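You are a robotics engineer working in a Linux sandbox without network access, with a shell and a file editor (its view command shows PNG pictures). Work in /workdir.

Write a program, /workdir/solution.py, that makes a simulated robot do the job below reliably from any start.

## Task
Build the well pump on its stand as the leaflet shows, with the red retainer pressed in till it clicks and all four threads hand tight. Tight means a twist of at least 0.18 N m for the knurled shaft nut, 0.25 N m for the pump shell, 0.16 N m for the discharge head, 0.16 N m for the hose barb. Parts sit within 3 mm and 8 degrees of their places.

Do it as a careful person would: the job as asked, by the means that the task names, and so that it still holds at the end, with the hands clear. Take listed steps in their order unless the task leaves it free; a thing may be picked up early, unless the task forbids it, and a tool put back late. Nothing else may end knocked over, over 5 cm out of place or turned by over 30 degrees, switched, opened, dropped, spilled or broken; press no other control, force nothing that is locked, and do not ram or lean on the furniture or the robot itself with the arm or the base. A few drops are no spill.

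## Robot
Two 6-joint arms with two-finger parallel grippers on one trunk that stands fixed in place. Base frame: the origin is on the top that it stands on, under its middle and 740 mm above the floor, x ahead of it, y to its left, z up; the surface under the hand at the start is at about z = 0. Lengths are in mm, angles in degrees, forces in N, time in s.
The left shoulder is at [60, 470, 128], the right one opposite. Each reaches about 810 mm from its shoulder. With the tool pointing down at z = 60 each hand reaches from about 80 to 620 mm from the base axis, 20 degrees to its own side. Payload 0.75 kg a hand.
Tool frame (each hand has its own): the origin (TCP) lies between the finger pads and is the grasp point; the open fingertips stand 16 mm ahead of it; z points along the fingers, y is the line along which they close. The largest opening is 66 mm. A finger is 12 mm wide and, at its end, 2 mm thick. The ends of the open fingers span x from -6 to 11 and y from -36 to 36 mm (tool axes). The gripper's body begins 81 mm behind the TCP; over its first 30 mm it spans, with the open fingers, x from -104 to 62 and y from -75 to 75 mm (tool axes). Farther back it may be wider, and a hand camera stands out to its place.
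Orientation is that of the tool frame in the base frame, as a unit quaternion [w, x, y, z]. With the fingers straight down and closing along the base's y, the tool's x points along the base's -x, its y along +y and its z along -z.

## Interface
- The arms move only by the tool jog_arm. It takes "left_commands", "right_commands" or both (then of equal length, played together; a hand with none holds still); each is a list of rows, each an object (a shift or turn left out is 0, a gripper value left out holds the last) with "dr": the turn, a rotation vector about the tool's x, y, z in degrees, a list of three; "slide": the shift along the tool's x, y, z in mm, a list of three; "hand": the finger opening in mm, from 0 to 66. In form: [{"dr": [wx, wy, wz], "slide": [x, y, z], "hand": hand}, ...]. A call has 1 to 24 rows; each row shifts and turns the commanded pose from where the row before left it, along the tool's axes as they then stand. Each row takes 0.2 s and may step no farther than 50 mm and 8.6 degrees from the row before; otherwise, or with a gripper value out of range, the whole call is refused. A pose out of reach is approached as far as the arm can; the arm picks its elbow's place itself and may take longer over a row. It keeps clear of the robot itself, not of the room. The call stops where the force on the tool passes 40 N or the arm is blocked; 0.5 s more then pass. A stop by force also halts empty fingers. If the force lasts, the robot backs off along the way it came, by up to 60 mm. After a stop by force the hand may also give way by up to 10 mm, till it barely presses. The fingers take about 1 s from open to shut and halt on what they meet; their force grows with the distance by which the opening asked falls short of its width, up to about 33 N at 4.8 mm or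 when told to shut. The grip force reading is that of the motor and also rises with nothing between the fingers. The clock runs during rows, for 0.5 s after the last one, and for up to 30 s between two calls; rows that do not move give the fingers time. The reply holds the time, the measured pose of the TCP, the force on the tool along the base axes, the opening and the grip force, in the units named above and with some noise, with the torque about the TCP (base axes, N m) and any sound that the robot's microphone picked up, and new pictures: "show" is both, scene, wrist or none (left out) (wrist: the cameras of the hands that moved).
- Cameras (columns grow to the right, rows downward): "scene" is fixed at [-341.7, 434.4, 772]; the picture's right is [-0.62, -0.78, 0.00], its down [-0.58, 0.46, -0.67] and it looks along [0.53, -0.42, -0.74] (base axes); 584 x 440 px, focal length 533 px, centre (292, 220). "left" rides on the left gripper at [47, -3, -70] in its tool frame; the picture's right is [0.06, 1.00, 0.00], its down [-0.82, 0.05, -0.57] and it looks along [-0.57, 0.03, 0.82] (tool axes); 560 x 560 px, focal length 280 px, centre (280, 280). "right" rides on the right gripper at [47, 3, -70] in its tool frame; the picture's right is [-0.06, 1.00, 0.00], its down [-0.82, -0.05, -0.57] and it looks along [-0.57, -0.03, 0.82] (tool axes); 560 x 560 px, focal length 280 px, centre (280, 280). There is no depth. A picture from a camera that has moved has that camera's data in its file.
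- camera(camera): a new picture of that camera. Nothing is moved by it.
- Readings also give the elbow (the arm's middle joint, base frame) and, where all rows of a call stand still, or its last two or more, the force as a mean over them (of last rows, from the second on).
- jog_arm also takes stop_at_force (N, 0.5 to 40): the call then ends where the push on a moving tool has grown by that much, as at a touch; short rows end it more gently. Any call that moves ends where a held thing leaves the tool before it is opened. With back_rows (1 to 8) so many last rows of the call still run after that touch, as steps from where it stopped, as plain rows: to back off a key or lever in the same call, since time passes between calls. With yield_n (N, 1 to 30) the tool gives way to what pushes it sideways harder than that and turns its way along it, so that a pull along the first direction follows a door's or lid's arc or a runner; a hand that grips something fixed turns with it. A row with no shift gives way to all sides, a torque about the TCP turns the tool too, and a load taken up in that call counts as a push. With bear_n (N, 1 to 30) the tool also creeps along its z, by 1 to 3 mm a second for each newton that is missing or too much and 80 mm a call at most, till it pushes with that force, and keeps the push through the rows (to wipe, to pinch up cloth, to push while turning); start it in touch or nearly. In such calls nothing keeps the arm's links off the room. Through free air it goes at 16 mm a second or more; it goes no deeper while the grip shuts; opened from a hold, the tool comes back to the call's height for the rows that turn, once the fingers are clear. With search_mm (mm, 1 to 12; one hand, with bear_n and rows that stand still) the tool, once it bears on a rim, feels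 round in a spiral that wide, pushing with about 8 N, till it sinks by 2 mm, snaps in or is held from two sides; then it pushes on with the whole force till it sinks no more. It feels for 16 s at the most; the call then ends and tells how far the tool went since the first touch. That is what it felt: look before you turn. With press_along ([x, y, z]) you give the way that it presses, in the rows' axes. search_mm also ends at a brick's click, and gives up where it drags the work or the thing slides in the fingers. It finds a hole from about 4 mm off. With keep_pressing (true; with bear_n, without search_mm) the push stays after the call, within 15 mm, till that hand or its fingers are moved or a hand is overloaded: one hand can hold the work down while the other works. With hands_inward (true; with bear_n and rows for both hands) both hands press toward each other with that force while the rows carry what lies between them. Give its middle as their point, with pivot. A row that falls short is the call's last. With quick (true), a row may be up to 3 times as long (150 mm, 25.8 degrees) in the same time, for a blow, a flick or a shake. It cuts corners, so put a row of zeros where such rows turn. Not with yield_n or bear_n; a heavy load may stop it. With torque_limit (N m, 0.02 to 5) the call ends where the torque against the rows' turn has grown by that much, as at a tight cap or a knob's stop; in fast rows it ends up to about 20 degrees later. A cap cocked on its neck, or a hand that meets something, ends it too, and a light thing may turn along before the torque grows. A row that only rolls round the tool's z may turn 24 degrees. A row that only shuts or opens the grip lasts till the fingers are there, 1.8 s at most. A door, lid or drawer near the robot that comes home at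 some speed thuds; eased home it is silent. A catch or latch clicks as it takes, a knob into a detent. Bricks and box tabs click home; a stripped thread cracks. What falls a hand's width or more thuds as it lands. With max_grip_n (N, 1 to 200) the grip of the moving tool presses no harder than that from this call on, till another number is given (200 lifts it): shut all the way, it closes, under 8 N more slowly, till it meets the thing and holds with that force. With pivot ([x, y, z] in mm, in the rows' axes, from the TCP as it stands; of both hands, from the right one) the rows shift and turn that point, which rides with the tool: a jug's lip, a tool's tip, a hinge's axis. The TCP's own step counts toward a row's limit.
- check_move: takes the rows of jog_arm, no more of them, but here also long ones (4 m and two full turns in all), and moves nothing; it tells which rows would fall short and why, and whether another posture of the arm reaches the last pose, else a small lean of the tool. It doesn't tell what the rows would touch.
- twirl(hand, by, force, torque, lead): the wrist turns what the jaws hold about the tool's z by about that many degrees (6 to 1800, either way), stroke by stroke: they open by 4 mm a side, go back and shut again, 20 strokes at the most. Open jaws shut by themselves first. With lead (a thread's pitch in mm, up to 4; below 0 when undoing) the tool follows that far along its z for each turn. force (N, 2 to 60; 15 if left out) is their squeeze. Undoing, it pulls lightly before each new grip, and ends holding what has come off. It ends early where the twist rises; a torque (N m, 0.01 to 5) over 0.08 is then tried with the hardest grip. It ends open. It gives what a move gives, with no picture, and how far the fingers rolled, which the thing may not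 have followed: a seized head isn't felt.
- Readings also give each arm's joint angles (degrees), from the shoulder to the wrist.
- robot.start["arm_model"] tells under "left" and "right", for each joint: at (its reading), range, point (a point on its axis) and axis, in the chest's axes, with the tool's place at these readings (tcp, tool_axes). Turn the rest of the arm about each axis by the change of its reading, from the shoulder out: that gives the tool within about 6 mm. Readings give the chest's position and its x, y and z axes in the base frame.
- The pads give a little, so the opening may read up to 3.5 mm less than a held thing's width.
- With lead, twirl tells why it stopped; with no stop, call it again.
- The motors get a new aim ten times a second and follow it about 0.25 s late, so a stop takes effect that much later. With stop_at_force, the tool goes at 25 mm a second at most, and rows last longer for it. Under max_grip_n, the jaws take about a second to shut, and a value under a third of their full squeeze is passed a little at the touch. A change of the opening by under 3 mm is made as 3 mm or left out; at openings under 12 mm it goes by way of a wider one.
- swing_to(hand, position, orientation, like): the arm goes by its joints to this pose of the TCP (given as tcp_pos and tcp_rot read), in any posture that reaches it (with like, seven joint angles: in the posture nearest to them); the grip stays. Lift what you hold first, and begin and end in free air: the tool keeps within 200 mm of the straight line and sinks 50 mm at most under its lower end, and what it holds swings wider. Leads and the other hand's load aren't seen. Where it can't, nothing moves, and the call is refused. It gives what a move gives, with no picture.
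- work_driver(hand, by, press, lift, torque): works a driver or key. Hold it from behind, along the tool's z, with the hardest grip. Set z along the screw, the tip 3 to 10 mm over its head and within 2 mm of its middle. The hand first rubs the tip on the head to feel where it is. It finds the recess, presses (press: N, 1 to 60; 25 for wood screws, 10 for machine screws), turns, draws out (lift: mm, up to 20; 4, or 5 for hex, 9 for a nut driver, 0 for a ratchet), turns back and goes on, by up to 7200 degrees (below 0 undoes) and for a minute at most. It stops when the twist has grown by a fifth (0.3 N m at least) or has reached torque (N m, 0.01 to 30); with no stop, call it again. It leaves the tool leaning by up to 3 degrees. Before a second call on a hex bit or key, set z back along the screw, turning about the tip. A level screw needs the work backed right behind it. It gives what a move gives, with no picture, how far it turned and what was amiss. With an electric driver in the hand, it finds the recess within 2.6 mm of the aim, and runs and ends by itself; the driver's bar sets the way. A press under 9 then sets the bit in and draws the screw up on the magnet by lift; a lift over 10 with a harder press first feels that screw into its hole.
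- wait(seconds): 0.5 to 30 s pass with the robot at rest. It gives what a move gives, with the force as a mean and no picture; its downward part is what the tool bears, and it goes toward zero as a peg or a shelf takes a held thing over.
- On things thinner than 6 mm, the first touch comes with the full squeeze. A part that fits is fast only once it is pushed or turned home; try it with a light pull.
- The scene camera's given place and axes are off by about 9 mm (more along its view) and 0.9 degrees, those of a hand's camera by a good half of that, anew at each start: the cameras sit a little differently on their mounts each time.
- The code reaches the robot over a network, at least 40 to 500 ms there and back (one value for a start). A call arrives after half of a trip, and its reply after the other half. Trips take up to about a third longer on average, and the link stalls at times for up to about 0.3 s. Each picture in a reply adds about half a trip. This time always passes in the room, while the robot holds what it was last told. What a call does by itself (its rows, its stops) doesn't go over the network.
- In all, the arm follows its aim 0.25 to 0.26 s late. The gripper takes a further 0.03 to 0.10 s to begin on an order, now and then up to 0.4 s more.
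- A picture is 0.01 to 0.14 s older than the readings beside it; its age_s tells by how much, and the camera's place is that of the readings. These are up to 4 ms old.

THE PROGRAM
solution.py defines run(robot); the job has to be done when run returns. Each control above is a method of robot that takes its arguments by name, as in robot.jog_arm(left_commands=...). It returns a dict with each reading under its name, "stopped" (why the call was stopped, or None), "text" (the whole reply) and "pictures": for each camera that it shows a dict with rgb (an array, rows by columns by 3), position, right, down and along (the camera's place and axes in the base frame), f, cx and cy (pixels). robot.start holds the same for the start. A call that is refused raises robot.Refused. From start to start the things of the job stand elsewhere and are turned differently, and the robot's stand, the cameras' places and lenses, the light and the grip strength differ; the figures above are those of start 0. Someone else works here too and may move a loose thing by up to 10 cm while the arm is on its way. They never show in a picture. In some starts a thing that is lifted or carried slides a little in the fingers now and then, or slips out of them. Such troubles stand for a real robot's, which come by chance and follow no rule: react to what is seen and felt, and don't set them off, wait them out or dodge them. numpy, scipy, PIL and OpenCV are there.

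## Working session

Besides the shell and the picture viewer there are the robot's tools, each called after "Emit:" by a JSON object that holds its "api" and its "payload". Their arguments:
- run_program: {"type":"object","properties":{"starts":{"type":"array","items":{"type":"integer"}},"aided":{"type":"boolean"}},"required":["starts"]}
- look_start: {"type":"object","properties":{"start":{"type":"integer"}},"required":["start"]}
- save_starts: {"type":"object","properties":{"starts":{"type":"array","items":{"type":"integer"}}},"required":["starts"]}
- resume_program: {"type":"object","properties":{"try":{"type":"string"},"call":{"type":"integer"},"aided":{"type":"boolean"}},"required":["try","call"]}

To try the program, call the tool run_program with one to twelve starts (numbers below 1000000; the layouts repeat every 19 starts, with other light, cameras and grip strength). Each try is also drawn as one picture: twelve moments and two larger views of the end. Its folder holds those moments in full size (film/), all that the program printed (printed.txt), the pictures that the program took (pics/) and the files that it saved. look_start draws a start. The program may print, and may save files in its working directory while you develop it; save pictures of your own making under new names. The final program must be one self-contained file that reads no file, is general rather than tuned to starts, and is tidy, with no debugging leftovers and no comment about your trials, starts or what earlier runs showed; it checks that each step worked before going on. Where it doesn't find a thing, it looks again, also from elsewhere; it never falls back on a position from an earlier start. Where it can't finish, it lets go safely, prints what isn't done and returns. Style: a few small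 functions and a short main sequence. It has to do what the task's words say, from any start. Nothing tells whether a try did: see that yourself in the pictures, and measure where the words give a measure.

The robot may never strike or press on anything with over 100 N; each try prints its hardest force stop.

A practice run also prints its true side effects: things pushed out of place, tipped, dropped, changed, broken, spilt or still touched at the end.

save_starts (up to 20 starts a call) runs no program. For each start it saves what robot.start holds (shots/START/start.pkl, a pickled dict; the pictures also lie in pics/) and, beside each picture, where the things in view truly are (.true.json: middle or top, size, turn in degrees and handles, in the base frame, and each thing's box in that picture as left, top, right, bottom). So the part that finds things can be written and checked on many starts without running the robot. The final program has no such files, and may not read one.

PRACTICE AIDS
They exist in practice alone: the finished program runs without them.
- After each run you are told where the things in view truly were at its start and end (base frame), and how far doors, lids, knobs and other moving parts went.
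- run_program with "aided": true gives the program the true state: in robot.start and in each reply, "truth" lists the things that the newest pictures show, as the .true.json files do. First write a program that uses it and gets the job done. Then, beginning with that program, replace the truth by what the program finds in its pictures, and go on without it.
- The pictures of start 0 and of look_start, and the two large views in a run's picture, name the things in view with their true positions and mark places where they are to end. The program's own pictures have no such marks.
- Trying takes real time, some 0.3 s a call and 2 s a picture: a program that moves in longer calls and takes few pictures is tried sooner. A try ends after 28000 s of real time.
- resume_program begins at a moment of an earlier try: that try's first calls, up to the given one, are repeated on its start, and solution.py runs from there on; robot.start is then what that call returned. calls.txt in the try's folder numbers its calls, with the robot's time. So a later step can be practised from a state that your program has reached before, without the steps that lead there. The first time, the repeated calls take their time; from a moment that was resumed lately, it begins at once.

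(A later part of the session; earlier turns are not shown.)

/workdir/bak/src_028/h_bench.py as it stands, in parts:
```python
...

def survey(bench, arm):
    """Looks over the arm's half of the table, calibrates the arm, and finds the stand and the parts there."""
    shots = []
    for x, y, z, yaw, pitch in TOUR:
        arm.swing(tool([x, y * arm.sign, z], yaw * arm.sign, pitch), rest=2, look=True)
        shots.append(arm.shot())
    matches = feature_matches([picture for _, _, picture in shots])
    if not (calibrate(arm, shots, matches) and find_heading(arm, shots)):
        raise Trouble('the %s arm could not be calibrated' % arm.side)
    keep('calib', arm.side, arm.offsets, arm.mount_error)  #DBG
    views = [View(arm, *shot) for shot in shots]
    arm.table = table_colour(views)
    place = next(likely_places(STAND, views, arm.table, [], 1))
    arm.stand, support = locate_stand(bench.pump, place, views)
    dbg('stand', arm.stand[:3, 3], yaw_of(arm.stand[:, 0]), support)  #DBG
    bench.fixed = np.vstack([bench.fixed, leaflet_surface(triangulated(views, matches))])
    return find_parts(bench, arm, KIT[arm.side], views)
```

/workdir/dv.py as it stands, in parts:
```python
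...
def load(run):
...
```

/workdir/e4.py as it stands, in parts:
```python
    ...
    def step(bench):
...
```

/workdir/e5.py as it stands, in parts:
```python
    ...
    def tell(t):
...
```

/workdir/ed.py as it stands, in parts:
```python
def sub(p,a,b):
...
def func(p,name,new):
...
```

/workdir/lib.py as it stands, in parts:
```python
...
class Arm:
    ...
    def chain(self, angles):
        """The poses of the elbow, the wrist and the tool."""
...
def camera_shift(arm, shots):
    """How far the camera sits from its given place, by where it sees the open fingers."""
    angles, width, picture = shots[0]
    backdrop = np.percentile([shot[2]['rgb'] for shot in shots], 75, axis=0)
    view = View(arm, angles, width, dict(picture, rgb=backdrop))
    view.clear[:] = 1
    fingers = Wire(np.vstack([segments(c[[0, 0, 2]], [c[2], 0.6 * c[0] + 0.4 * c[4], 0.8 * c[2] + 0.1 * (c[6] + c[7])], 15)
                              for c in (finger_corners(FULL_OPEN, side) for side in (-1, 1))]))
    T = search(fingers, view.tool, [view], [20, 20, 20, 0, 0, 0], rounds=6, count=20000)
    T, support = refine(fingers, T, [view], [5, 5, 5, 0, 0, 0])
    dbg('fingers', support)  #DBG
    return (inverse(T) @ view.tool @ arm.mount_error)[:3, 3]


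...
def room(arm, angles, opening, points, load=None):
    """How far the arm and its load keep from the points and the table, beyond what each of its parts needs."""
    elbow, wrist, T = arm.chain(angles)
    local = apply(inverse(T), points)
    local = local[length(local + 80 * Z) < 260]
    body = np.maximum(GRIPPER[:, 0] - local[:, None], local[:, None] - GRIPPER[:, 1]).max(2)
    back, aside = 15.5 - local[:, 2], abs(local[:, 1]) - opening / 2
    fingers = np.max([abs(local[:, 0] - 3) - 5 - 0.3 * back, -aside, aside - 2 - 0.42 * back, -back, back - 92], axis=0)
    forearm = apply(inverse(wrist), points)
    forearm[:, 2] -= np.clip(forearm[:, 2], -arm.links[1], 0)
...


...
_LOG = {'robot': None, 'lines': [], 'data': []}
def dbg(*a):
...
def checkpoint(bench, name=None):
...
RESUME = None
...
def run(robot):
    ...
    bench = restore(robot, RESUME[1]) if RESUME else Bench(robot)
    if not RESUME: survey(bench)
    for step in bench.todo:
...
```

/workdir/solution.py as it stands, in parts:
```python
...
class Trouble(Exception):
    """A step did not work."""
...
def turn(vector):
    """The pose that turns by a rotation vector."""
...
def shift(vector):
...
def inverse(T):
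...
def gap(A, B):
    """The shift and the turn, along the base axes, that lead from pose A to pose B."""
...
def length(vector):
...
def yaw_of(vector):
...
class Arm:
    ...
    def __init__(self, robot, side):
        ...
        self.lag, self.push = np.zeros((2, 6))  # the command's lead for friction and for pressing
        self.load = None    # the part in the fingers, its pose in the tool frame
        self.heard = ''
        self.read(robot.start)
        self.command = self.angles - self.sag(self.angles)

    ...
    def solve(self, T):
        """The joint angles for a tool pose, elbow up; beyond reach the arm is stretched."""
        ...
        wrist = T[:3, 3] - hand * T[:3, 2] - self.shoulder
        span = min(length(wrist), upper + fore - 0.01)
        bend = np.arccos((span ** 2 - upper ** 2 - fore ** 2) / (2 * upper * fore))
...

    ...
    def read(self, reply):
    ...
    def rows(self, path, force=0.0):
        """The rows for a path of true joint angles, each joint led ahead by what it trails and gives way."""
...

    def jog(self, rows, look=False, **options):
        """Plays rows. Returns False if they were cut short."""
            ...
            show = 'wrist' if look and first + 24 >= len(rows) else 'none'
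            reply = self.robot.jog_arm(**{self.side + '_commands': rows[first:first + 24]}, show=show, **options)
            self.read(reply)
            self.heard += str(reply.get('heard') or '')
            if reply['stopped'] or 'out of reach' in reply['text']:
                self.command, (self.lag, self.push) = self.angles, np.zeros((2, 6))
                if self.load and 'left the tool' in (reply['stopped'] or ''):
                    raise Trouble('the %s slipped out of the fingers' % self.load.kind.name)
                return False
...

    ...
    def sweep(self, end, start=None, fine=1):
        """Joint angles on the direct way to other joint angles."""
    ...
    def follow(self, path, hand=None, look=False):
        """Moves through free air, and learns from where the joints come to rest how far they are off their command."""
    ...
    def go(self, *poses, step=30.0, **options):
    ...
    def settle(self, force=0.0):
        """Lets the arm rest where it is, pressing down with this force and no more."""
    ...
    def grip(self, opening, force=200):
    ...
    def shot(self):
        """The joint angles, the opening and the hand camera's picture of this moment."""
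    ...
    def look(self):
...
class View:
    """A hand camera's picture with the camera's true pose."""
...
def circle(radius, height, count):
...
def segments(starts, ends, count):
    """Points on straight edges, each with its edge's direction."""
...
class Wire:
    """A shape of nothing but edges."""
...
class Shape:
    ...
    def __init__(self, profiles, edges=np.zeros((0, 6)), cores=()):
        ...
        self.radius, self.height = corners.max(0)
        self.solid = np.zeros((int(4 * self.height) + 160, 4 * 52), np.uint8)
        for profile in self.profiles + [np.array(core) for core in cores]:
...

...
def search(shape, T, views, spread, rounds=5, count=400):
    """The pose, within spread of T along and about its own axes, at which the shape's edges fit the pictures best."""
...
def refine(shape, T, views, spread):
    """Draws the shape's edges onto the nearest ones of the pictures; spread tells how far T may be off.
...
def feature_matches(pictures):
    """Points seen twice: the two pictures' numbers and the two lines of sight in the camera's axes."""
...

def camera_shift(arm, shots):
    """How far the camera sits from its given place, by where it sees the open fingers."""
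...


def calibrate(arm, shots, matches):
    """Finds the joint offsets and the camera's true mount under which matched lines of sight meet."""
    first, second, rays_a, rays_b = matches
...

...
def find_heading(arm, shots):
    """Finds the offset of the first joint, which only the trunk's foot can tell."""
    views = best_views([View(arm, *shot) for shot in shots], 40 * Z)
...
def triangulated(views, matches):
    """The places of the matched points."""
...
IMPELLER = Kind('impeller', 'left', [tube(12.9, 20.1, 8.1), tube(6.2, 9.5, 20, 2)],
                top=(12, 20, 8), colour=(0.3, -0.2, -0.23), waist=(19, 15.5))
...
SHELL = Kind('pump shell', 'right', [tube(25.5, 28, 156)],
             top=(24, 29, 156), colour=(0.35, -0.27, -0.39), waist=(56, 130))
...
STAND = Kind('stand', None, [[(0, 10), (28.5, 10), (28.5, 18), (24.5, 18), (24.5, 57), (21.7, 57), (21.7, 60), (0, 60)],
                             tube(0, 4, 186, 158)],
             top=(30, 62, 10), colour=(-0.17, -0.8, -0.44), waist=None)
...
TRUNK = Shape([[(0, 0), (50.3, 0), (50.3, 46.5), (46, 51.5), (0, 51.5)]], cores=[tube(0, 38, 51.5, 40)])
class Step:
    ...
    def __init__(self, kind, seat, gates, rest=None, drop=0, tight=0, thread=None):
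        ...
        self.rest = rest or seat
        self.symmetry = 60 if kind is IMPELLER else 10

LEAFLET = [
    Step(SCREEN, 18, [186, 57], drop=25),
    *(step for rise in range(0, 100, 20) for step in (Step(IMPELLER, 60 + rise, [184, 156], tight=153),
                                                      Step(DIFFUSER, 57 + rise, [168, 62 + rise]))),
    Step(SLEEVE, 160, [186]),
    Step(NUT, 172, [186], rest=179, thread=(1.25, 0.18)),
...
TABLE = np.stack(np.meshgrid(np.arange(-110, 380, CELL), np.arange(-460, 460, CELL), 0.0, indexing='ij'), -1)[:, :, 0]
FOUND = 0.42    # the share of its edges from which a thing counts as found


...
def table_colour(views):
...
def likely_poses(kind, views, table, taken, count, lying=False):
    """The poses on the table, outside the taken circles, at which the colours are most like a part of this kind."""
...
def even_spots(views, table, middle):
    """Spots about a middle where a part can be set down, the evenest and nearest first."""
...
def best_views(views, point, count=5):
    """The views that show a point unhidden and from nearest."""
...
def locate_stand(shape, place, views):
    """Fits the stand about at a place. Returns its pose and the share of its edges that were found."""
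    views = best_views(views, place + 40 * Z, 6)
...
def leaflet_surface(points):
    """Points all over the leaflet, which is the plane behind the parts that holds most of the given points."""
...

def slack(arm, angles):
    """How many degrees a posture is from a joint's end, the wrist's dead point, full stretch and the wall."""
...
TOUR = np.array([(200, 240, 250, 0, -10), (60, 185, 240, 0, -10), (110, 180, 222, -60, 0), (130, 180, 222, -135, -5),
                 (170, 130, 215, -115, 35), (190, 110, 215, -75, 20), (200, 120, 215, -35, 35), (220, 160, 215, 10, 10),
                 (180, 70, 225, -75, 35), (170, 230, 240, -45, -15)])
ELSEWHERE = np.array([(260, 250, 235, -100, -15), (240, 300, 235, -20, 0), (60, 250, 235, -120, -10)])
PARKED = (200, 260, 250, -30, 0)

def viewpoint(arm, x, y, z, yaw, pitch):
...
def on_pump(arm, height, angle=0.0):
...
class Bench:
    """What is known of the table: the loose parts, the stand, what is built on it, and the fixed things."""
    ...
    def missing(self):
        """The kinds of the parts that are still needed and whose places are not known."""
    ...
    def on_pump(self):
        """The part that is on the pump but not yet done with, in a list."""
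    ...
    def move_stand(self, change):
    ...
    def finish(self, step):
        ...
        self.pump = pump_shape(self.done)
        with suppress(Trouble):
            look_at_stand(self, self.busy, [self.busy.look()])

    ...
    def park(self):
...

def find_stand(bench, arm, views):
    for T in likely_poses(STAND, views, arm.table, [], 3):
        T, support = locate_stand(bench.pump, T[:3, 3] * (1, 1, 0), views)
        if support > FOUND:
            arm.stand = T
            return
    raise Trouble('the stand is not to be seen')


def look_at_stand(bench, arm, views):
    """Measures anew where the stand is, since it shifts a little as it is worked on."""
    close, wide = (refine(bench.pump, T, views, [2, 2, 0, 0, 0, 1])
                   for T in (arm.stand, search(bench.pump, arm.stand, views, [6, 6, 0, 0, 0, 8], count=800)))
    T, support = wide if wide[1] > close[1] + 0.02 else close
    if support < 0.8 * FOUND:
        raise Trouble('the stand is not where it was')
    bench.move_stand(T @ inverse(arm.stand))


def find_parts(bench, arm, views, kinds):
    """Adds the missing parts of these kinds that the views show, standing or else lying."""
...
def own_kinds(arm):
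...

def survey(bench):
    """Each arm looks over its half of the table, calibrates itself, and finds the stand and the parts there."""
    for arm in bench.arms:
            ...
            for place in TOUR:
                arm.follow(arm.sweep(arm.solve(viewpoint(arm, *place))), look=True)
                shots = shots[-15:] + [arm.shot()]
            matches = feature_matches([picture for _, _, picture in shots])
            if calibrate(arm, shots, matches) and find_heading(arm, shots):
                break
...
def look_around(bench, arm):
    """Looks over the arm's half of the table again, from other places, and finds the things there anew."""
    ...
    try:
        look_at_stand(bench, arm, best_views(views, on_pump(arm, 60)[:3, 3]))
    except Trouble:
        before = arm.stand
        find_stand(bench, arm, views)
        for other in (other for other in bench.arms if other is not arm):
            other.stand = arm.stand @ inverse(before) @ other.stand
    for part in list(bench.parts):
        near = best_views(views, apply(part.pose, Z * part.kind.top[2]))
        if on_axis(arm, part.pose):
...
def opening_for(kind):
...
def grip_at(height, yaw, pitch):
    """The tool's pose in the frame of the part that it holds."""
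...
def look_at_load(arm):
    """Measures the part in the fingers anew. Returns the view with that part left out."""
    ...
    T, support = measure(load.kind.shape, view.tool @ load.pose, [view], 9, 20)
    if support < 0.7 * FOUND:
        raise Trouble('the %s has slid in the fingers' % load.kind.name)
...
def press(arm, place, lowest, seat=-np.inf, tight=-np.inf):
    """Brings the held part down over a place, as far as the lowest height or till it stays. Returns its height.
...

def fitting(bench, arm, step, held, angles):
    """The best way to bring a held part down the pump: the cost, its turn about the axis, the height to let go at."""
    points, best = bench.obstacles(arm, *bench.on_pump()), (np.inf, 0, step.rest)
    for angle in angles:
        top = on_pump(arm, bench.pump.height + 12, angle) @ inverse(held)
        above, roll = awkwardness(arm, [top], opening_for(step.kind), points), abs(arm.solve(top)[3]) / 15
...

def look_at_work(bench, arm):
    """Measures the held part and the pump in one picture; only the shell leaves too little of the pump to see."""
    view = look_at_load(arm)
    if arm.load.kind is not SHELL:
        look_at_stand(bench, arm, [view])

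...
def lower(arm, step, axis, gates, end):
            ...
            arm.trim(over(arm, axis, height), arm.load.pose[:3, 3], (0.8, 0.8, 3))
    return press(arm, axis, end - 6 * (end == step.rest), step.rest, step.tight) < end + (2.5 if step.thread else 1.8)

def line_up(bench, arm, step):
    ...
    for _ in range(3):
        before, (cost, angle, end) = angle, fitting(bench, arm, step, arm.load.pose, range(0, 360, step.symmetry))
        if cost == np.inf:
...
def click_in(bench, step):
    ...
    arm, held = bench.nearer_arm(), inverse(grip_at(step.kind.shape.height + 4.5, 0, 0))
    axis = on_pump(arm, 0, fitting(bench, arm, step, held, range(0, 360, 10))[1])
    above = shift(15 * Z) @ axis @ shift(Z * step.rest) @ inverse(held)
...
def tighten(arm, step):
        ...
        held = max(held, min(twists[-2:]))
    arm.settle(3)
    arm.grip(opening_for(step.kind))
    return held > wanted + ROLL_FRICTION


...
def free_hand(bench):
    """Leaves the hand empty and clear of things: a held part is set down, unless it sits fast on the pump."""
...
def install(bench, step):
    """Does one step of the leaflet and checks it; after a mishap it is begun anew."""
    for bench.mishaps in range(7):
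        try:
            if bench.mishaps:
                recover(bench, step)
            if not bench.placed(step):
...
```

```bash
cd /workdir && cat ed.py && python - <<'E'
from ed import *
sub('b_arm',"span = min(length(wrist), upper + fore - 0.01)","span = np.clip(length(wrist), abs(upper - fore) + 0.01, upper + fore - 0.01)")
sub('h_bench',"ELSEWHERE = np.array([(260, 250, 235, -100, -15), (240, 300, 235, -20, 0), (60, 250, 235, -120, -10)])\nPARKED = (200, 260, 250, -30, 0)",
"ELSEWHERE = np.array([(260, 250, 235, -100, -15), (230, 300, 235, -30, -12), (60, 220, 235, -110, -15)])\nPARKED = (200, 260, 250, -30, -12)")
sub('h_bench',"""        with suppress(Trouble):
            look_at_stand(self, self.busy, [self.busy.look()])""","""        look_at_stand(self, self.busy, [self.busy.look()])""")
func('h_bench','look_at_stand','''def look_at_stand(bench, arm, views):
    """Measures anew where the stand is, since it shifts a little as it is worked on. Tells whether it was seen."""
    close, wide = (refine(bench.pump, T, views, [2, 2, 0, 0, 0, 1])
                   for T in (arm.stand, search(bench.pump, arm.stand, views, [6, 6, 0, 0, 0, 8], count=800)))
    T, support = wide if wide[1] > close[1] + 0.02 else close
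    dbg('stand', gap(arm.stand, T)[[0, 1, 5]], support)  #DBG
    if support > STILL_THERE:
        bench.move_stand(T @ inverse(arm.stand))
    return support > STILL_THERE
''')
func('h_bench','find_stand','''def find_stand(bench, arm, views):
    """Looks for the stand anywhere on the table. Tells whether it was found."""
    for T in likely_poses(STAND, views, arm.table, [], 3):
        T, support = locate_stand(bench.pump, T[:3, 3] * (1, 1, 0), views)
        dbg('stand', T[:3, 3], yaw_of(T[:, 0]), support)  #DBG
        if support > FOUND:
            arm.stand = T
            return True
    return False
''')
sub('h_bench',"""    try:
        look_at_stand(bench, arm, best_views(views, on_pump(arm, 60)[:3, 3]))
    except Trouble:
        before = arm.stand
        find_stand(bench, arm, views)
        for other in (other for other in bench.arms if other is not arm):
            other.stand = arm.stand @ inverse(before) @ other.stand
""","""    if not look_at_stand(bench, arm, best_views(views, on_pump(arm, 60)[:3, 3])):
        if not find_stand(bench, arm, views):
            raise Trouble('the stand is not to be seen')
        for each in bench.arms:
            each.stand = arm.stand
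""")
func('h_bench','survey','''def survey(bench, arm):
    """The arm looks over its half of the table, calibrates itself, and finds the stand and the parts there."""
    shots = []
    for aside in (0, 1, -1):
        for place in TOUR + aside * np.array([8, 0, 5, -8, 0]):
            arm.follow(arm.sweep(arm.solve(viewpoint(arm, *place))), look=True)
            shots = shots[-15:] + [arm.shot()]
        matches = feature_matches([picture for _, _, picture in shots])
        if calibrate(arm, shots, matches) and find_heading(arm, shots):
            views = [View(arm, *shot) for shot in shots]
            arm.table = table_colour(views)
            if find_stand(bench, arm, views):
                arm.spots = even_spots(views, arm.table, np.array([200, 210 * arm.sign, 0]))
                bench.fixed = np.vstack([bench.fixed, leaflet_surface(triangulated(views, matches))])
                return find_parts(bench, arm, views, own_kinds(arm))
    raise Trouble('the %s arm has not found its bearings' % arm.side)


def take_stock(bench):
    """Finds everything on the table; an arm that has missed a part looks again from elsewhere."""
    for arm in bench.arms:
        arm.go(shift([-20, 0, 25]) @ arm.pose, viewpoint(arm, *PARKED))
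    for arm in bench.arms:
        survey(bench, arm)
    for arm in bench.arms:
        if set(bench.missing()) & set(own_kinds(arm)):
            look_around(bench, arm)
''')
sub('j_build',"        survey(bench)\n","        take_stock(bench)\n")
sub('z_dev',"if not RESUME: survey(bench)","if not RESUME: take_stock(bench)")
sub('f_find',"FOUND = 0.42    # the share of its edges from which a thing counts as found\n","FOUND, STILL_THERE = 0.42, 0.33    # the share of its edges that a thing has to show: anywhere, and at its known place\n")
sub('i_hand',"support < 0.7 * FOUND","support < 0.9 * STILL_THERE")
sub('j_build',"support < 0.8 * FOUND","support < STILL_THERE")
func('j_build','look_at_work','''def look_at_work(bench, arm):
    """Measures the held part, and the pump unless the shell hides it. Returns False if the pump is not at its place."""
    view = look_at_load(arm)
    return arm.load.kind is SHELL or look_at_stand(bench, arm, [view])
''')
sub('j_build',"""look=True)
        look_at_work(bench, arm)
    return angle, end""","""look=True)
        if not look_at_work(bench, arm):
            raise Trouble('the stand is not where it was')
    return angle, end""")
sub('j_build',"""    return press(arm, axis, end - 6 * (end == step.rest), step.rest, step.tight) < end + (2.5 if step.thread else 1.8)""",
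"""    height = press(arm, axis, end - 6 * (end == step.rest), step.rest, step.tight)
    return height < step.rest + step.drop + (2.5 if step.thread else 1.8)""")
sub('j_build',"""    for bench.mishaps in range(7):
        try:
            if bench.mishaps:
""","""    for mishaps in range(7):
        bench.mishaps = mishaps
        try:
            if mishaps:
""")
E
python build.py final && awk 'length>120{print FNR": "$0}' solution.py
```

```text
def sub(p,a,b):
    p='/workdir/src/'+p+'.py';s=open(p).read();assert s.count(a)==1,(p,s.count(a),a);open(p,'w').write(s.replace(a,b))
def func(p,name,new):
    import re
    p='/workdir/src/'+p+'.py';s=open(p).read()
    m=re.search(r'^( *)(def|class) %s\b'%name,s,re.M);ind=m.group(1)
    e=re.search(r'\n\n+(?=%s\S)|\n\n+(?=\S)|\n\Z'%ind,s[m.start():])
    end=m.start()+e.start()
    open(p,'w').write(s[:m.start()]+new.strip('\n')+s[end:])
305:         red, green, blue = np.log(cv2.GaussianBlur(picture['rgb'].astype(np.float32), (0, 0), 0.7) + 40).transpose(2, 0, 1)
378:         self.hull = np.vstack([circle(self.solid[int(4 * z) + 4].nonzero()[0].max(initial=0) / 4, z, 14) for z in levels])
497:     fingers = Wire(np.vstack([segments(c[[0, 0, 2]], [c[2], 0.6 * c[0] + 0.4 * c[4], 0.8 * c[2] + 0.1 * (c[6] + c[7])], 15)
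538:     T, support = refine(TRUNK, search(TRUNK, np.eye(4), views, [25, 3, 2, 0, 0, 0], count=1500), views, [2, 2, 2, 0, 0, 0])
589: HEAD = Kind('discharge head', 'right', [[(9, 0), (25, 0), (25, 10.6), (28.2, 10.6), (28.2, 27.6), (26, 30.4), (20, 30.4),
675:     return np.clip((length(colours * scale) - 1.3 * length((colours - colour) * scale)) / length(colour * scale), -0.3, 1)
718:     """Fits a part that stands, leans or lies about at T. Returns its pose and the share of its edges that were found."""
758:     poses = [search(plate, shift(place) @ turn(Z * yaw), views, [15, 15, 2, 0, 0, 15], count=3000) for yaw in (0, 30, 60)]
897:         self.fixed = np.vstack([circle(r, z, 24) for r, z in ((50, 8), (50, 28), (50, 47), (45, 68), (33, 88), (33, 108))]
1286:         return fitting(bench, arm, step, inverse(grip_at(height, yaw, pitch)), range(0, 360, step.symmetry))[0] + pitch / 20
```

```bash
cd /workdir && python - <<'E'
from ed import *
sub('c_view',"""        red, green, blue = np.log(cv2.GaussianBlur(picture['rgb'].astype(np.float32), (0, 0), 0.7) + 40).transpose(2, 0, 1)
""","""        smooth = cv2.GaussianBlur(picture['rgb'].astype(np.float32), (0, 0), 0.7)
        red, green, blue = np.log(smooth + 40).transpose(2, 0, 1)
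""")
sub('c_view',"""        self.hull = np.vstack([circle(self.solid[int(4 * z) + 4].nonzero()[0].max(initial=0) / 4, z, 14) for z in levels])
""","""        radii = [self.solid[int(4 * z) + 4].nonzero()[0].max(initial=0) / 4 for z in levels]
        self.hull = np.vstack([circle(r, z, 14) for r, z in zip(radii, levels)])
""")
sub('c_view',"self.solid = np.zeros((int(4 * self.height) + 160, 4 * 52), np.uint8)","self.solid = np.zeros((int(4 * self.height) + 160, 4 * 52), np.uint8)    # its half section, 4 cells to the mm")
sub('d_calib',"""    fingers = Wire(np.vstack([segments(c[[0, 0, 2]], [c[2], 0.6 * c[0] + 0.4 * c[4], 0.8 * c[2] + 0.1 * (c[6] + c[7])], 15)
                              for c in (finger_corners(FULL_OPEN, side) for side in (-1, 1))]))
""","""    fingers = Wire(np.vstack([fingertip_edges(side) for side in (-1, 1)]))
""")
sub('d_calib',"def camera_shift(arm, shots):",'''def fingertip_edges(side):
    """The end of an open finger, and the two edges that run back from it."""
    c = finger_corners(FULL_OPEN, side)
    return segments(c[[0, 0, 2]], [c[2], 0.6 * c[0] + 0.4 * c[4], 0.8 * c[2] + 0.1 * (c[6] + c[7])], 15)


def camera_shift(arm, shots):''')
sub('d_calib',"""    T, support = refine(TRUNK, search(TRUNK, np.eye(4), views, [25, 3, 2, 0, 0, 0], count=1500), views, [2, 2, 2, 0, 0, 0])
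""","""    T = search(TRUNK, np.eye(4), views, [25, 3, 2, 0, 0, 0], count=1500)
    T, support = refine(TRUNK, T, views, [2, 2, 2, 0, 0, 0])
""")
sub('d_calib','''    """Finds the joint offsets and the camera's true mount under which matched lines of sight meet."""''','''    """Finds the joint offsets and the camera's mount under which matched lines of sight meet. Tells whether they do."""''')
sub('d_calib','''    """Finds the offset of the first joint, which only the trunk's foot can tell."""''','''    """Finds the offset of the first joint, which only the trunk's foot can tell. Returns False if that is not seen."""''')
sub('e_parts',"""[[(9, 0), (25, 0), (25, 10.6), (28.2, 10.6), (28.2, 27.6), (26, 30.4), (20, 30.4),
                                         (20, 41.5), (15.8, 41.5), (15.8, 22.5), (9, 22.5)]],""","""[[(9, 0), (25, 0), (25, 10.6), (28.2, 10.6), (28.2, 27.6), (26, 30.4),
                                         (20, 30.4), (20, 41.5), (15.8, 41.5), (15.8, 22.5), (9, 22.5)]],""")
sub('f_find',"""    return np.clip((length(colours * scale) - 1.3 * length((colours - colour) * scale)) / length(colour * scale), -0.3, 1)""",
"""    nearer = length(colours * scale) - 1.3 * length((colours - colour) * scale)
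    return np.clip(nearer / length(colour * scale), -0.3, 1)""")
sub('f_find',"Fits a part that stands, leans or lies about at T. Returns its pose and the share of its edges that were found.","Fits a part that stands, leans or lies about at T. Returns its pose and the share of its edges found.")
sub('f_find',"Fits the stand about at a place. Returns its pose and the share of its edges that were found.","Fits the stand about at a place. Returns its pose and the share of its edges found.")
sub('f_find',"""    poses = [search(plate, shift(place) @ turn(Z * yaw), views, [15, 15, 2, 0, 0, 15], count=3000) for yaw in (0, 30, 60)]
""","""    poses = [search(plate, shift(place) @ turn(Z * yaw), views, [15, 15, 2, 0, 0, 15], count=3000)
             for yaw in (0, 30, 60)]
""")
sub('h_bench',"""        self.fixed = np.vstack([circle(r, z, 24) for r, z in ((50, 8), (50, 28), (50, 47), (45, 68), (33, 88), (33, 108))]
                               + [circle(24, z, 10) - X * 0.3 * (z - 110) for z in range(125, 480, 20)]
                               + [circle(r, z, 30) + arm.shoulder * (1, 1, 0) for arm in self.arms
                                  for r, z in ((98, 15), (70, 45), (65, 75), (60, 110), (55, 145))])
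""","""        self.fixed = robot_surface(self.arms)
""")
sub('g_plan',"def slack(arm, angles):",'''def robot_surface(arms):
    """Points all over the trunk and the feet of the arms."""
    foot = [circle(r, z, 24) for r, z in ((50, 8), (50, 28), (50, 47), (45, 68), (33, 88), (33, 108))]
    neck = [circle(24, z, 10) - X * 0.3 * (z - 110) for z in range(125, 480, 20)]
    bases = [circle(r, z, 30) + arm.shoulder * (1, 1, 0)
             for arm in arms for r, z in ((98, 15), (70, 45), (65, 75), (60, 110), (55, 145))]
    return np.vstack(foot + neck + bases)


def slack(arm, angles):''')
sub('j_build',"""        return fitting(bench, arm, step, inverse(grip_at(height, yaw, pitch)), range(0, 360, step.symmetry))[0] + pitch / 20
""","""        return fitting(bench, arm, step, inverse(grip_at(height, yaw, pitch)))[0] + pitch / 20
""")
sub('j_build',"def fitting(bench, arm, step, held, angles):","def fitting(bench, arm, step, held):")
sub('j_build',"    for angle in angles:\n        top =","    for angle in range(0, 360, step.symmetry):\n        top =")
sub('j_build',"fitting(bench, arm, step, arm.load.pose, range(0, 360, step.symmetry))","fitting(bench, arm, step, arm.load.pose)")
sub('j_build',"fitting(bench, arm, step, held, range(0, 360, 10))[1]","fitting(bench, arm, step, held)[1]")
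sub('e_parts',"self.symmetry = 60 if kind is IMPELLER else 10","self.symmetry = 60 if kind is IMPELLER else 10    # the steps in which it may be turned about the axis")
sub('b_arm',"""        self.load = None    # the part in the fingers, its pose in the tool frame
""","""        self.load = None    # the part in the fingers, its pose in the tool frame
        self.stand, self.table, self.spots = np.eye(4), None, []    # the stand, the table's colour and its even spots
""")
sub('b_arm',"""            reply = self.robot.jog_arm(**{self.side + '_commands': rows[first:first + 24]}, show=show, **options)
            self.read(reply)
""","""            try:
                reply = self.robot.jog_arm(**{self.side + '_commands': rows[first:first + 24]}, show=show, **options)
            except self.robot.Refused as refusal:
                self.forget_command()
                raise Trouble('a move was refused (%s)' % refusal) from refusal
            self.read(reply)
""")
sub('b_arm',"                self.command, (self.lag, self.push) = self.angles, np.zeros((2, 6))\n","                self.forget_command()\n")
sub('b_arm',"    def jog(self, rows, look=False, **options):","""    def forget_command(self):
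        self.command, self.lag, self.push = self.angles, np.zeros(6), np.zeros(6)

    def jog(self, rows, look=False, **options):""")
func('j_build','run','''def give_up(bench, trouble):
    """Tells what is not done, lets go of what is held, and takes the hand out of the way."""
    dbg('GAVE UP', trouble)  #DBG
    print('Stopped, as %s. Not done: %s.' % (trouble, ', '.join(step.kind.name for step in bench.todo) or 'parking'))
    with suppress(Trouble):
        free_hand(bench)
    with suppress(Trouble):
        bench.park()


def run(robot):
    bench = Bench(robot)
    try:
        take_stock(bench)
        for step in LEAFLET:
            checkpoint(bench)  #DBG
            install(bench, step)
        bench.park()
        print('The pump is built.')
    except Trouble as trouble:
        give_up(bench, trouble)
''')
sub('j_build',"""    arm.settle(3)
    arm.grip(opening_for(step.kind))
    return held""","""    arm.settle(3)
    arm.grip(opening_for(step.kind))
    print('The %s took a twist of %.2f N m.' % (step.kind.name, held))
    return held""")
E
python build.py final && awk 'length>120{print FNR": "$0}' solution.py; python - <<'E'
import ast,re,collections
s=open('/workdir/solution.py').read();t=ast.parse(s)
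names=collections.Counter(re.findall(r'[A-Za-z_]\w*',s))
defs=[n.name for n in ast.walk(t) if isinstance(n,(ast.FunctionDef,ast.ClassDef))]+[n.id for n in ast.walk(t) if isinstance(n,ast.Name) and isinstance(n.ctx,ast.Store)]+[n.attr for n in ast.walk(t) if isinstance(n,ast.Attribute) and isinstance(n.ctx,ast.Store)]
print([d for d in set(defs) if names[d]<2])
for f in ast.walk(t):
    if isinstance(f,ast.FunctionDef):
        st={n.id for n in ast.walk(f) if isinstance(n,ast.Name) and isinstance(n.ctx,ast.Store)}|{a.arg for a in f.args.args}
        ld={n.id for n in ast.walk(f) if isinstance(n,ast.Name) and isinstance(n.ctx,ast.Load)}
        if st-ld-{'_'}: print(f.name,st-ld)
        if f.end_lineno-f.lineno>24: print('long',f.name,f.end_lineno-f.lineno)
print(len(s.split('\n')))
E
```

```text
[]
long refine 27
camera_shift {'support'}
long calibrate 28
room {'elbow'}
long route 27
outline {'eye'}
1547
```

```bash
cd /workdir && python - <<'E'
from ed import *
sub('d_calib',"""    T, support = refine(fingers, T, [view], [5, 5, 5, 0, 0, 0])
    dbg('fingers', support)  #DBG
""","""    T, _ = refine(fingers, T, [view], [5, 5, 5, 0, 0, 0])
    dbg('fingers', _)  #DBG
""")
sub('g_plan',"    elbow, wrist, T = arm.chain(angles)","    _, wrist, T = arm.chain(angles)")
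E
python build.py && OMP_NUM_THREADS=1 python - <<'E'
import sys;sys.path.insert(0,'/workdir')
import pickle,importlib,solution as S
# replay the survey of an earlier run against the recorded replies as a smoke test
L=pickle.load(open('/workdir/runs/039_start26/log.pkl','rb'))
class R:
    class Refused(Exception): pass
    start=L[0][2];i=0
    def jog_arm(s,**k): s.i+=1;return L[s.i][2]
    def camera(s,**k): s.i+=1;return L[s.i][2]
b=S.Bench(R());S._LOG['echo']=False;S.take_stock(b);print(len(b.parts),b.missing())
E
```

```text
18 []
```

Emit:
{"api": "run_program", "payload": {"starts": [34,35,36,37,21,30,33,20], "aided": true}}

```text
start 34: the program ran to its end; ended at 1588 s after 800 calls; force stops 0; side effects: none; picture: runs/040_start34/film.png
truly, at the start (base frame, mm): pump stand middle [185.0, -7.0, 93.0], turned -6.0 degrees; impeller middle [111.0, 297.0, 18.0], turned 95.0 degrees; diffuser middle [247.0, 297.0, 19.0], turned -90.0 degrees; diffuser middle [247.0, 215.0, 19.0], turned -90.0 degrees; diffuser middle [259.0, 120.0, 19.0], turned -39.0 degrees; impeller middle [38.0, 284.0, 18.0], turned 117.0 degrees; diffuser middle [173.0, 297.0, 19.0], turned -90.0 degrees; impeller middle [23.0, 215.0, 18.0], turned -90.0 degrees; diffuser middle [173.0, 215.0, 19.0], turned -90.0 degrees; inlet screen middle [20.0, -204.0, 21.0], turned -95.0 degrees; bearing sleeve middle [173.0, 133.0, 14.0], turned -90.0 degrees; valve poppet middle [135.0, -180.0, 29.0], turned -90.0 degrees; knurled shaft nut middle [-9.0, 120.0, 14.0], turned -1.0 degrees; pump shell middle [225.0, -270.0, 86.0], turned -90.0 degrees; discharge head middle [135.0, -270.0, 29.0], turned -90.0 degrees; valve retainer middle [2.0, -321.0, 12.0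], turned 106.0 degrees
truly, at the end (base frame, mm): pump stand middle [186.0, -7.0, 93.0], turned -7.0 degrees; diffuser middle [186.0, -8.0, 68.0], turned -88.0 degrees; diffuser middle [186.0, -8.0, 108.0], turned 174.0 degrees; diffuser middle [186.0, -8.0, 88.0], turned -118.0 degrees; diffuser middle [186.0, -7.0, 148.0], turned 113.0 degrees; diffuser middle [186.0, -8.0, 128.0], turned -115.0 degrees; inlet screen middle [185.0, -7.0, 31.0], turned 38.0 degrees; knurled shaft nut middle [186.0, -7.0, 178.0], turned -92.0 degrees; pump shell middle [186.0, -7.0, 122.0], turned -79.0 degrees; discharge head middle [186.0, -7.0, 211.0], turned -98.0 degrees; hose barb middle [186.0, -7.0, 249.0], turned -127.0 degrees; casing board middle [135.0, -225.0, 7.0], turned -90.0 degrees; stage board middle [135.0, 215.0, 4.0], turned -90.0 degrees; well pump leaflet middle [458.0, -3.0, 133.0], turned -88.0 degrees
Trying again: the shaft nut is not where it was
The shaft nut took a twist of 0.51 N m.
The pump shell took a twist of 0.71 N m.
Trying again: the discharge head is not home
The discharge head took a twist of 0.66 N m.
Trying again: the right arm was held up
Trying again: the right arm was held up
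The hose barb took a twist of 0.37 N m.
The pump is built.

start 35: the program ran to its end; ended at 1615 s after 883 calls; force stops 1, the hardest at 40 N; side effects: none; picture: runs/040_start35/film.png
truly, at the start (base frame, mm): pump stand middle [149.0, -52.0, 93.0], turned -96.0 degrees; impeller middle [97.0, 297.0, 18.0], turned -90.0 degrees; diffuser middle [273.0, 353.0, 16.0], turned -49.0 degrees; impeller middle [111.0, 228.0, 18.0], turned -106.0 degrees; diffuser middle [247.0, 215.0, 19.0], turned -90.0 degrees; impeller middle [97.0, 133.0, 18.0], turned -90.0 degrees; diffuser middle [258.0, 101.0, 19.0], turned 32.0 degrees; impeller middle [23.0, 297.0, 18.0], turned -90.0 degrees; diffuser middle [171.0, 327.0, 19.0], turned 91.0 degrees; impeller middle [32.0, 223.0, 18.0], turned 54.0 degrees; diffuser middle [173.0, 215.0, 19.0], turned -90.0 degrees; inlet screen middle [31.0, -191.0, 21.0], turned -160.0 degrees; bearing sleeve middle [182.0, 165.0, 14.0], turned 154.0 degrees; valve poppet middle [165.0, -174.0, 29.0], turned 86.0 degrees; knurled shaft nut middle [-12.0, 150.0, 14.0], turned 31.0 degrees; pump shell middle [225.0, -270.0, 86.0], turned -90.0 degrees
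truly, at the end (base frame, mm): pump stand middle [150.0, -50.0, 93.0], turned -95.0 degrees; diffuser middle [150.0, -51.0, 68.0], turned 94.0 degrees; diffuser middle [150.0, -51.0, 108.0], turned 168.0 degrees; diffuser middle [150.0, -50.0, 88.0], turned -60.0 degrees; impeller middle [151.0, -51.0, 150.0], turned 145.0 degrees; diffuser middle [150.0, -51.0, 148.0], turned -68.0 degrees; diffuser middle [150.0, -51.0, 128.0], turned 116.0 degrees; inlet screen middle [150.0, -51.0, 31.0], turned 7.0 degrees; bearing sleeve middle [150.0, -51.0, 166.0], turned 138.0 degrees; knurled shaft nut middle [150.0, -50.0, 178.0], turned -41.0 degrees; pump shell middle [150.0, -50.0, 122.0], turned -3.0 degrees; discharge head middle [150.0, -50.0, 211.0], turned -135.0 degrees; hose barb middle [150.0, -50.0, 249.0], turned 131.0 degrees; casing board middle [135.0, -225.0, 7.0], turned -90.0 degrees; stage board middle [135.0, 215.0, 4.0], turned -90.0 degrees; well pump leaflet middle [427.0, 45.0, 133.0], turned -92.0 degrees
The shaft nut took a twist of 0.45 N m.
Trying again: the pump shell does not go on
The pump shell took a twist of 0.67 N m.
The discharge head took a twist of 0.39 N m.
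The hose barb took a twist of 0.54 N m.
The pump is built.

start 36: the program ran to its end; ended at 1526 s after 813 calls; force stops 0; side effects: none; picture: runs/040_start36/film.png
truly, at the start (base frame, mm): pump stand middle [158.0, -40.0, 93.0], turned -82.0 degrees; impeller middle [82.0, 328.0, 18.0], turned 110.0 degrees; diffuser middle [265.0, 292.0, 19.0], turned 13.0 degrees; impeller middle [97.0, 215.0, 18.0], turned -90.0 degrees; diffuser middle [247.0, 215.0, 19.0], turned -90.0 degrees; impeller middle [82.0, 140.0, 18.0], turned -126.0 degrees; diffuser middle [263.0, 126.0, 19.0], turned -151.0 degrees; impeller middle [23.0, 297.0, 18.0], turned -90.0 degrees; diffuser middle [173.0, 297.0, 19.0], turned -90.0 degrees; impeller middle [23.0, 215.0, 18.0], turned -90.0 degrees; diffuser middle [176.0, 189.0, 19.0], turned -84.0 degrees; inlet screen middle [10.0, -176.0, 21.0], turned 123.0 degrees; bearing sleeve middle [143.0, 109.0, 14.0], turned 163.0 degrees; valve poppet middle [132.0, -175.0, 29.0], turned -90.0 degrees; knurled shaft nut middle [23.0, 133.0, 14.0], turned -90.0 degrees; pump shell middle [222.0, -265.0, 86.0], turned -90.0 degrees
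truly, at the end (base frame, mm): pump stand middle [162.0, -44.0, 93.0], turned -87.0 degrees; impeller middle [162.0, -44.0, 150.0], turned -26.0 degrees; diffuser middle [162.0, -44.0, 108.0], turned 46.0 degrees; diffuser middle [162.0, -45.0, 128.0], turned -50.0 degrees; diffuser middle [162.0, -45.0, 68.0], turned 42.0 degrees; diffuser middle [162.0, -45.0, 148.0], turned 26.0 degrees; diffuser middle [162.0, -45.0, 88.0], turned 169.0 degrees; inlet screen middle [162.0, -44.0, 31.0], turned -85.0 degrees; bearing sleeve middle [163.0, -45.0, 166.0], turned 153.0 degrees; valve poppet middle [163.0, -44.0, 225.0], turned -136.0 degrees; knurled shaft nut middle [162.0, -44.0, 178.0], turned -46.0 degrees; pump shell middle [162.0, -44.0, 122.0], turned -84.0 degrees; discharge head middle [162.0, -44.0, 211.0], turned -89.0 degrees; hose barb middle [162.0, -44.0, 249.0], turned -82.0 degrees; casing board middle [132.0, -221.0, 7.0], turned -90.0 degrees; stage board middle [135.0, 215.0, 4.0], turned -90.0 degrees
Trying again: the diffuser is not where it was
The shaft nut took a twist of 0.42 N m.
The pump shell took a twist of 0.39 N m.
The pump shell took a twist of 0.65 N m.
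The discharge head took a twist of 0.59 N m.
The hose barb took a twist of 0.74 N m.
The pump is built.

start 37: the program ran to its end; ended at 1474 s after 757 calls; force stops 0; side effects: none; picture: runs/040_start37/film.png
truly, at the start (base frame, mm): pump stand middle [138.0, -25.0, 93.0], turned 65.0 degrees; impeller middle [47.0, 297.0, 18.0], turned -90.0 degrees; diffuser middle [224.0, 293.0, 19.0], turned -164.0 degrees; impeller middle [47.0, 215.0, 18.0], turned -90.0 degrees; diffuser middle [197.0, 215.0, 19.0], turned -90.0 degrees; impeller middle [65.0, 97.0, 18.0], turned 106.0 degrees; diffuser middle [197.0, 133.0, 19.0], turned -90.0 degrees; impeller middle [-27.0, 297.0, 18.0], turned -90.0 degrees; diffuser middle [124.0, 326.0, 19.0], turned -127.0 degrees; impeller middle [-27.0, 215.0, 18.0], turned -90.0 degrees; diffuser middle [123.0, 215.0, 19.0], turned -90.0 degrees; inlet screen middle [-5.0, -180.0, 21.0], turned -90.0 degrees; bearing sleeve middle [87.0, 152.0, 14.0], turned 105.0 degrees; valve poppet middle [85.0, -180.0, 29.0], turned -90.0 degrees; knurled shaft nut middle [-27.0, 133.0, 14.0], turned -90.0 degrees; pump shell middle [166.0, -279.0, 36.0], turned 136.0 degrees
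truly, at the end (base frame, mm): pump stand middle [141.0, -24.0, 93.0], turned 67.0 degrees; impeller middle [141.0, -24.0, 150.0], turned 65.0 degrees; diffuser middle [141.0, -25.0, 128.0], turned 175.0 degrees; diffuser middle [141.0, -25.0, 108.0], turned 129.0 degrees; diffuser middle [141.0, -24.0, 68.0], turned 107.0 degrees; diffuser middle [141.0, -25.0, 148.0], turned -9.0 degrees; diffuser middle [141.0, -25.0, 88.0], turned 180.0 degrees; inlet screen middle [140.0, -24.0, 31.0], turned 58.0 degrees; bearing sleeve middle [141.0, -24.0, 166.0], turned 74.0 degrees; valve poppet middle [141.0, -23.0, 225.0], turned -130.0 degrees; knurled shaft nut middle [141.0, -24.0, 178.0], turned -40.0 degrees; pump shell middle [141.0, -24.0, 122.0], turned -2.0 degrees; discharge head middle [141.0, -24.0, 211.0], turned -87.0 degrees; hose barb middle [141.0, -24.0, 249.0], turned -79.0 degrees; casing board middle [85.0, -225.0, 7.0], turned -90.0 degrees; stage board middle [85.0, 215.0, 4.0], turned -90.0 degrees
Trying again: the diffuser is not home
The shaft nut took a twist of 0.48 N m.
The pump shell took a twist of 0.60 N m.
The discharge head took a twist of 0.82 N m.
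The hose barb took a twist of 0.37 N m.
The pump is built.

start 21: the program ran to its end; ended at 1419 s after 730 calls; force stops 0; side effects: none; picture: runs/040_start21/film.png
truly, at the start (base frame, mm): pump stand middle [186.0, -30.0, 93.0], turned -158.0 degrees; impeller middle [87.0, 317.0, 18.0], turned 131.0 degrees; diffuser middle [271.0, 321.0, 19.0], turned -152.0 degrees; impeller middle [96.0, 216.0, 18.0], turned -91.0 degrees; diffuser middle [246.0, 214.0, 19.0], turned -91.0 degrees; impeller middle [95.0, 134.0, 18.0], turned -91.0 degrees; diffuser middle [237.0, 110.0, 19.0], turned 146.0 degrees; impeller middle [22.0, 325.0, 18.0], turned -89.0 degrees; diffuser middle [163.0, 308.0, 19.0], turned -2.0 degrees; impeller middle [22.0, 216.0, 18.0], turned -91.0 degrees; diffuser middle [183.0, 236.0, 19.0], turned 178.0 degrees; inlet screen middle [-20.0, -186.0, 18.0], turned -105.0 degrees; bearing sleeve middle [148.0, 148.0, 14.0], turned 105.0 degrees; valve poppet middle [165.0, -190.0, 29.0], turned 139.0 degrees; knurled shaft nut middle [43.0, 126.0, 14.0], turned 37.0 degrees; pump shell middle [225.0, -270.0, 86.0], turned -90.0 degrees
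truly, at the end (base frame, mm): pump stand middle [188.0, -32.0, 93.0], turned -160.0 degrees; diffuser middle [188.0, -32.0, 128.0], turned -143.0 degrees; diffuser middle [188.0, -32.0, 88.0], turned -9.0 degrees; diffuser middle [188.0, -32.0, 68.0], turned -14.0 degrees; diffuser middle [188.0, -32.0, 148.0], turned -173.0 degrees; diffuser middle [188.0, -32.0, 108.0], turned 26.0 degrees; inlet screen middle [188.0, -32.0, 31.0], turned -116.0 degrees; bearing sleeve middle [188.0, -31.0, 166.0], turned 33.0 degrees; valve poppet middle [187.0, -32.0, 225.0], turned 179.0 degrees; knurled shaft nut middle [188.0, -32.0, 178.0], turned -65.0 degrees; pump shell middle [188.0, -32.0, 122.0], turned -80.0 degrees; discharge head middle [188.0, -32.0, 211.0], turned -19.0 degrees; hose barb middle [188.0, -32.0, 249.0], turned -67.0 degrees; casing board middle [135.0, -225.0, 7.0], turned -90.0 degrees; stage board middle [134.0, 215.0, 4.0], turned -91.0 degrees; well pump leaflet middle [448.0, 39.0, 133.0], turned -90.0 degrees
The shaft nut took a twist of 0.50 N m.
The pump shell took a twist of 0.73 N m.
The discharge head took a twist of 0.38 N m.
The hose barb took a twist of 0.34 N m.
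The pump is built.

start 30: the program ran to its end; ended at 1892 s after 925 calls; force stops 0; side effects: none; picture: runs/040_start30/film.png
truly, at the start (base frame, mm): pump stand middle [197.0, -15.0, 93.0], turned -123.0 degrees; impeller middle [102.0, 337.0, 18.0], turned -96.0 degrees; diffuser middle [267.0, 348.0, 17.0], turned -57.0 degrees; diffuser middle [247.0, 215.0, 19.0], turned -90.0 degrees; impeller middle [114.0, 151.0, 18.0], turned -5.0 degrees; diffuser middle [247.0, 133.0, 19.0], turned -90.0 degrees; impeller middle [23.0, 297.0, 18.0], turned -90.0 degrees; diffuser middle [173.0, 297.0, 19.0], turned -90.0 degrees; impeller middle [23.0, 215.0, 18.0], turned -90.0 degrees; diffuser middle [173.0, 215.0, 19.0], turned -90.0 degrees; inlet screen middle [-19.0, -171.0, 18.0], turned 102.0 degrees; bearing sleeve middle [198.0, 154.0, 14.0], turned 168.0 degrees; valve poppet middle [135.0, -180.0, 29.0], turned -90.0 degrees; knurled shaft nut middle [3.0, 160.0, 14.0], turned 168.0 degrees; pump shell middle [225.0, -293.0, 36.0], turned 152.0 degrees; discharge head middle [128.0, -328.0, 26.0], turned 39.0 degrees
truly, at the end (base frame, mm): pump stand middle [194.0, -2.0, 93.0], turned -128.0 degrees; diffuser middle [194.0, -2.0, 68.0], turned 64.0 degrees; diffuser middle [194.0, -2.0, 108.0], turned 3.0 degrees; diffuser middle [194.0, -2.0, 88.0], turned -177.0 degrees; diffuser middle [194.0, -2.0, 148.0], turned 99.0 degrees; diffuser middle [194.0, -2.0, 128.0], turned -117.0 degrees; inlet screen middle [194.0, -2.0, 31.0], turned 53.0 degrees; knurled shaft nut middle [194.0, -2.0, 178.0], turned -140.0 degrees; pump shell middle [194.0, -2.0, 122.0], turned 174.0 degrees; discharge head middle [194.0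, -2.0, 211.0], turned 7.0 degrees; hose barb middle [194.0, -2.0, 249.0], turned -100.0 degrees; casing board middle [135.0, -225.0, 7.0], turned -90.0 degrees; stage board middle [135.0, 215.0, 4.0], turned -90.0 degrees; well pump leaflet middle [445.0, 42.0, 133.0], turned -95.0 degrees
Trying again: the left arm was held up
The shaft nut took a twist of 0.42 N m.
The pump shell took a twist of 0.64 N m.
Trying again: the right arm was held up
Trying again: the right arm was held up
The discharge head took a twist of 0.38 N m.
Trying again: the valve poppet is not home
The hose barb took a twist of 0.38 N m.
The pump is built.

start 33: the program ran to its end; ended at 1536 s after 776 calls; force stops 0; side effects: none; picture: runs/040_start33/film.png
truly, at the start (base frame, mm): pump stand middle [142.0, -13.0, 93.0], turned -98.0 degrees; impeller middle [33.0, 280.0, 18.0], turned -178.0 degrees; diffuser middle [249.0, 322.0, 16.0], turned 73.0 degrees; impeller middle [-21.0, 359.0, 14.0], turned -105.0 degrees; diffuser middle [197.0, 215.0, 19.0], turned -90.0 degrees; impeller middle [47.0, 133.0, 18.0], turned -90.0 degrees; diffuser middle [197.0, 133.0, 19.0], turned -90.0 degrees; impeller middle [-27.0, 297.0, 18.0], turned -90.0 degrees; diffuser middle [116.0, 316.0, 19.0], turned 93.0 degrees; impeller middle [-27.0, 215.0, 18.0], turned -90.0 degrees; diffuser middle [93.0, 203.0, 19.0], turned -10.0 degrees; inlet screen middle [5.0, -159.0, 21.0], turned -163.0 degrees; bearing sleeve middle [110.0, 143.0, 14.0], turned 25.0 degrees; valve poppet middle [106.0, -211.0, 29.0], turned 28.0 degrees; knurled shaft nut middle [-40.0, 161.0, 14.0], turned -65.0 degrees; pump shell middle [175.0, -270.0, 86.0], turned -90.0 degrees
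truly, at the end (base frame, mm): pump stand middle [142.0, -14.0, 93.0], turned -99.0 degrees; diffuser middle [142.0, -14.0, 128.0], turned -12.0 degrees; impeller middle [142.0, -14.0, 150.0], turned 79.0 degrees; diffuser middle [143.0, -14.0, 68.0], turned -97.0 degrees; diffuser middle [143.0, -14.0, 88.0], turned -177.0 degrees; diffuser middle [142.0, -14.0, 148.0], turned -42.0 degrees; diffuser middle [142.0, -14.0, 108.0], turned 121.0 degrees; inlet screen middle [142.0, -14.0, 31.0], turned -25.0 degrees; bearing sleeve middle [143.0, -14.0, 166.0], turned 68.0 degrees; valve poppet middle [142.0, -14.0, 225.0], turned 36.0 degrees; knurled shaft nut middle [142.0, -14.0, 178.0], turned -37.0 degrees; pump shell middle [142.0, -14.0, 122.0], turned -72.0 degrees; discharge head middle [142.0, -14.0, 211.0], turned -106.0 degrees; hose barb middle [142.0, -14.0, 249.0], turned -62.0 degrees; casing board middle [85.0, -225.0, 7.0], turned -90.0 degrees; stage board middle [85.0, 215.0, 4.0], turned -90.0 degrees
The shaft nut took a twist of 0.50 N m.
The pump shell took a twist of 0.27 N m.
The pump shell took a twist of 0.48 N m.
The discharge head took a twist of 0.49 N m.
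Trying again: no hose barb is to be seen
The hose barb took a twist of 0.50 N m.
The pump is built.

start 20: the program ran to its end; ended at 1740 s after 827 calls; force stops 0; side effects: none; picture: runs/040_start20/film.png
truly, at the start (base frame, mm): pump stand middle [156.0, -13.0, 93.0], turned 154.0 degrees; impeller middle [111.0, 324.0, 18.0], turned 97.0 degrees; diffuser middle [238.0, 358.0, 16.0], turned 87.0 degrees; impeller middle [102.0, 207.0, 18.0], turned -50.0 degrees; diffuser middle [247.0, 215.0, 19.0], turned -90.0 degrees; impeller middle [97.0, 133.0, 18.0], turned -90.0 degrees; diffuser middle [247.0, 133.0, 19.0], turned -90.0 degrees; impeller middle [23.0, 297.0, 18.0], turned -90.0 degrees; diffuser middle [173.0, 297.0, 19.0], turned -90.0 degrees; impeller middle [23.0, 215.0, 18.0], turned -90.0 degrees; diffuser middle [173.0, 215.0, 19.0], turned -90.0 degrees; inlet screen middle [44.0, -171.0, 21.0], turned -92.0 degrees; bearing sleeve middle [141.0, 117.0, 14.0], turned 11.0 degrees; valve poppet middle [134.0, -173.0, 29.0], turned -92.0 degrees; knurled shaft nut middle [-2.0, 164.0, 14.0], turned -159.0 degrees; pump shell middle [199.0, -348.0, 28.0], turned 2.0 degrees
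truly, at the end (base frame, mm): pump stand middle [156.0, -14.0, 93.0], turned 154.0 degrees; impeller middle [156.0, -14.0, 150.0], turned -29.0 degrees; diffuser middle [156.0, -14.0, 148.0], turned -79.0 degrees; diffuser middle [156.0, -14.0, 108.0], turned 134.0 degrees; diffuser middle [156.0, -14.0, 68.0], turned 74.0 degrees; diffuser middle [156.0, -14.0, 128.0], turned 104.0 degrees; diffuser middle [156.0, -14.0, 88.0], turned 164.0 degrees; inlet screen middle [156.0, -13.0, 31.0], turned 61.0 degrees; bearing sleeve middle [157.0, -14.0, 166.0], turned -14.0 degrees; valve poppet middle [156.0, -13.0, 225.0], turned -68.0 degrees; knurled shaft nut middle [156.0, -14.0, 178.0], turned -120.0 degrees; pump shell middle [156.0, -14.0, 122.0], turned -40.0 degrees; discharge head middle [156.0, -14.0, 211.0], turned -149.0 degrees; valve retainer middle [156.0, -14.0, 233.0], turned 16.0 degrees; hose barb middle [156.0, -14.0, 249.0], turned -67.0 degrees; casing board middle [133.0, -219.0, 7.0], turned -91.0 degrees
Trying again: the left arm was held up
The shaft nut took a twist of 0.43 N m.
The pump shell took a twist of 0.68 N m.
The discharge head took a twist of 0.47 N m.
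Trying again: the valve poppet is not home
Trying again: the valve poppet is not home
The hose barb took a twist of 0.56 N m.
The pump is built.
```

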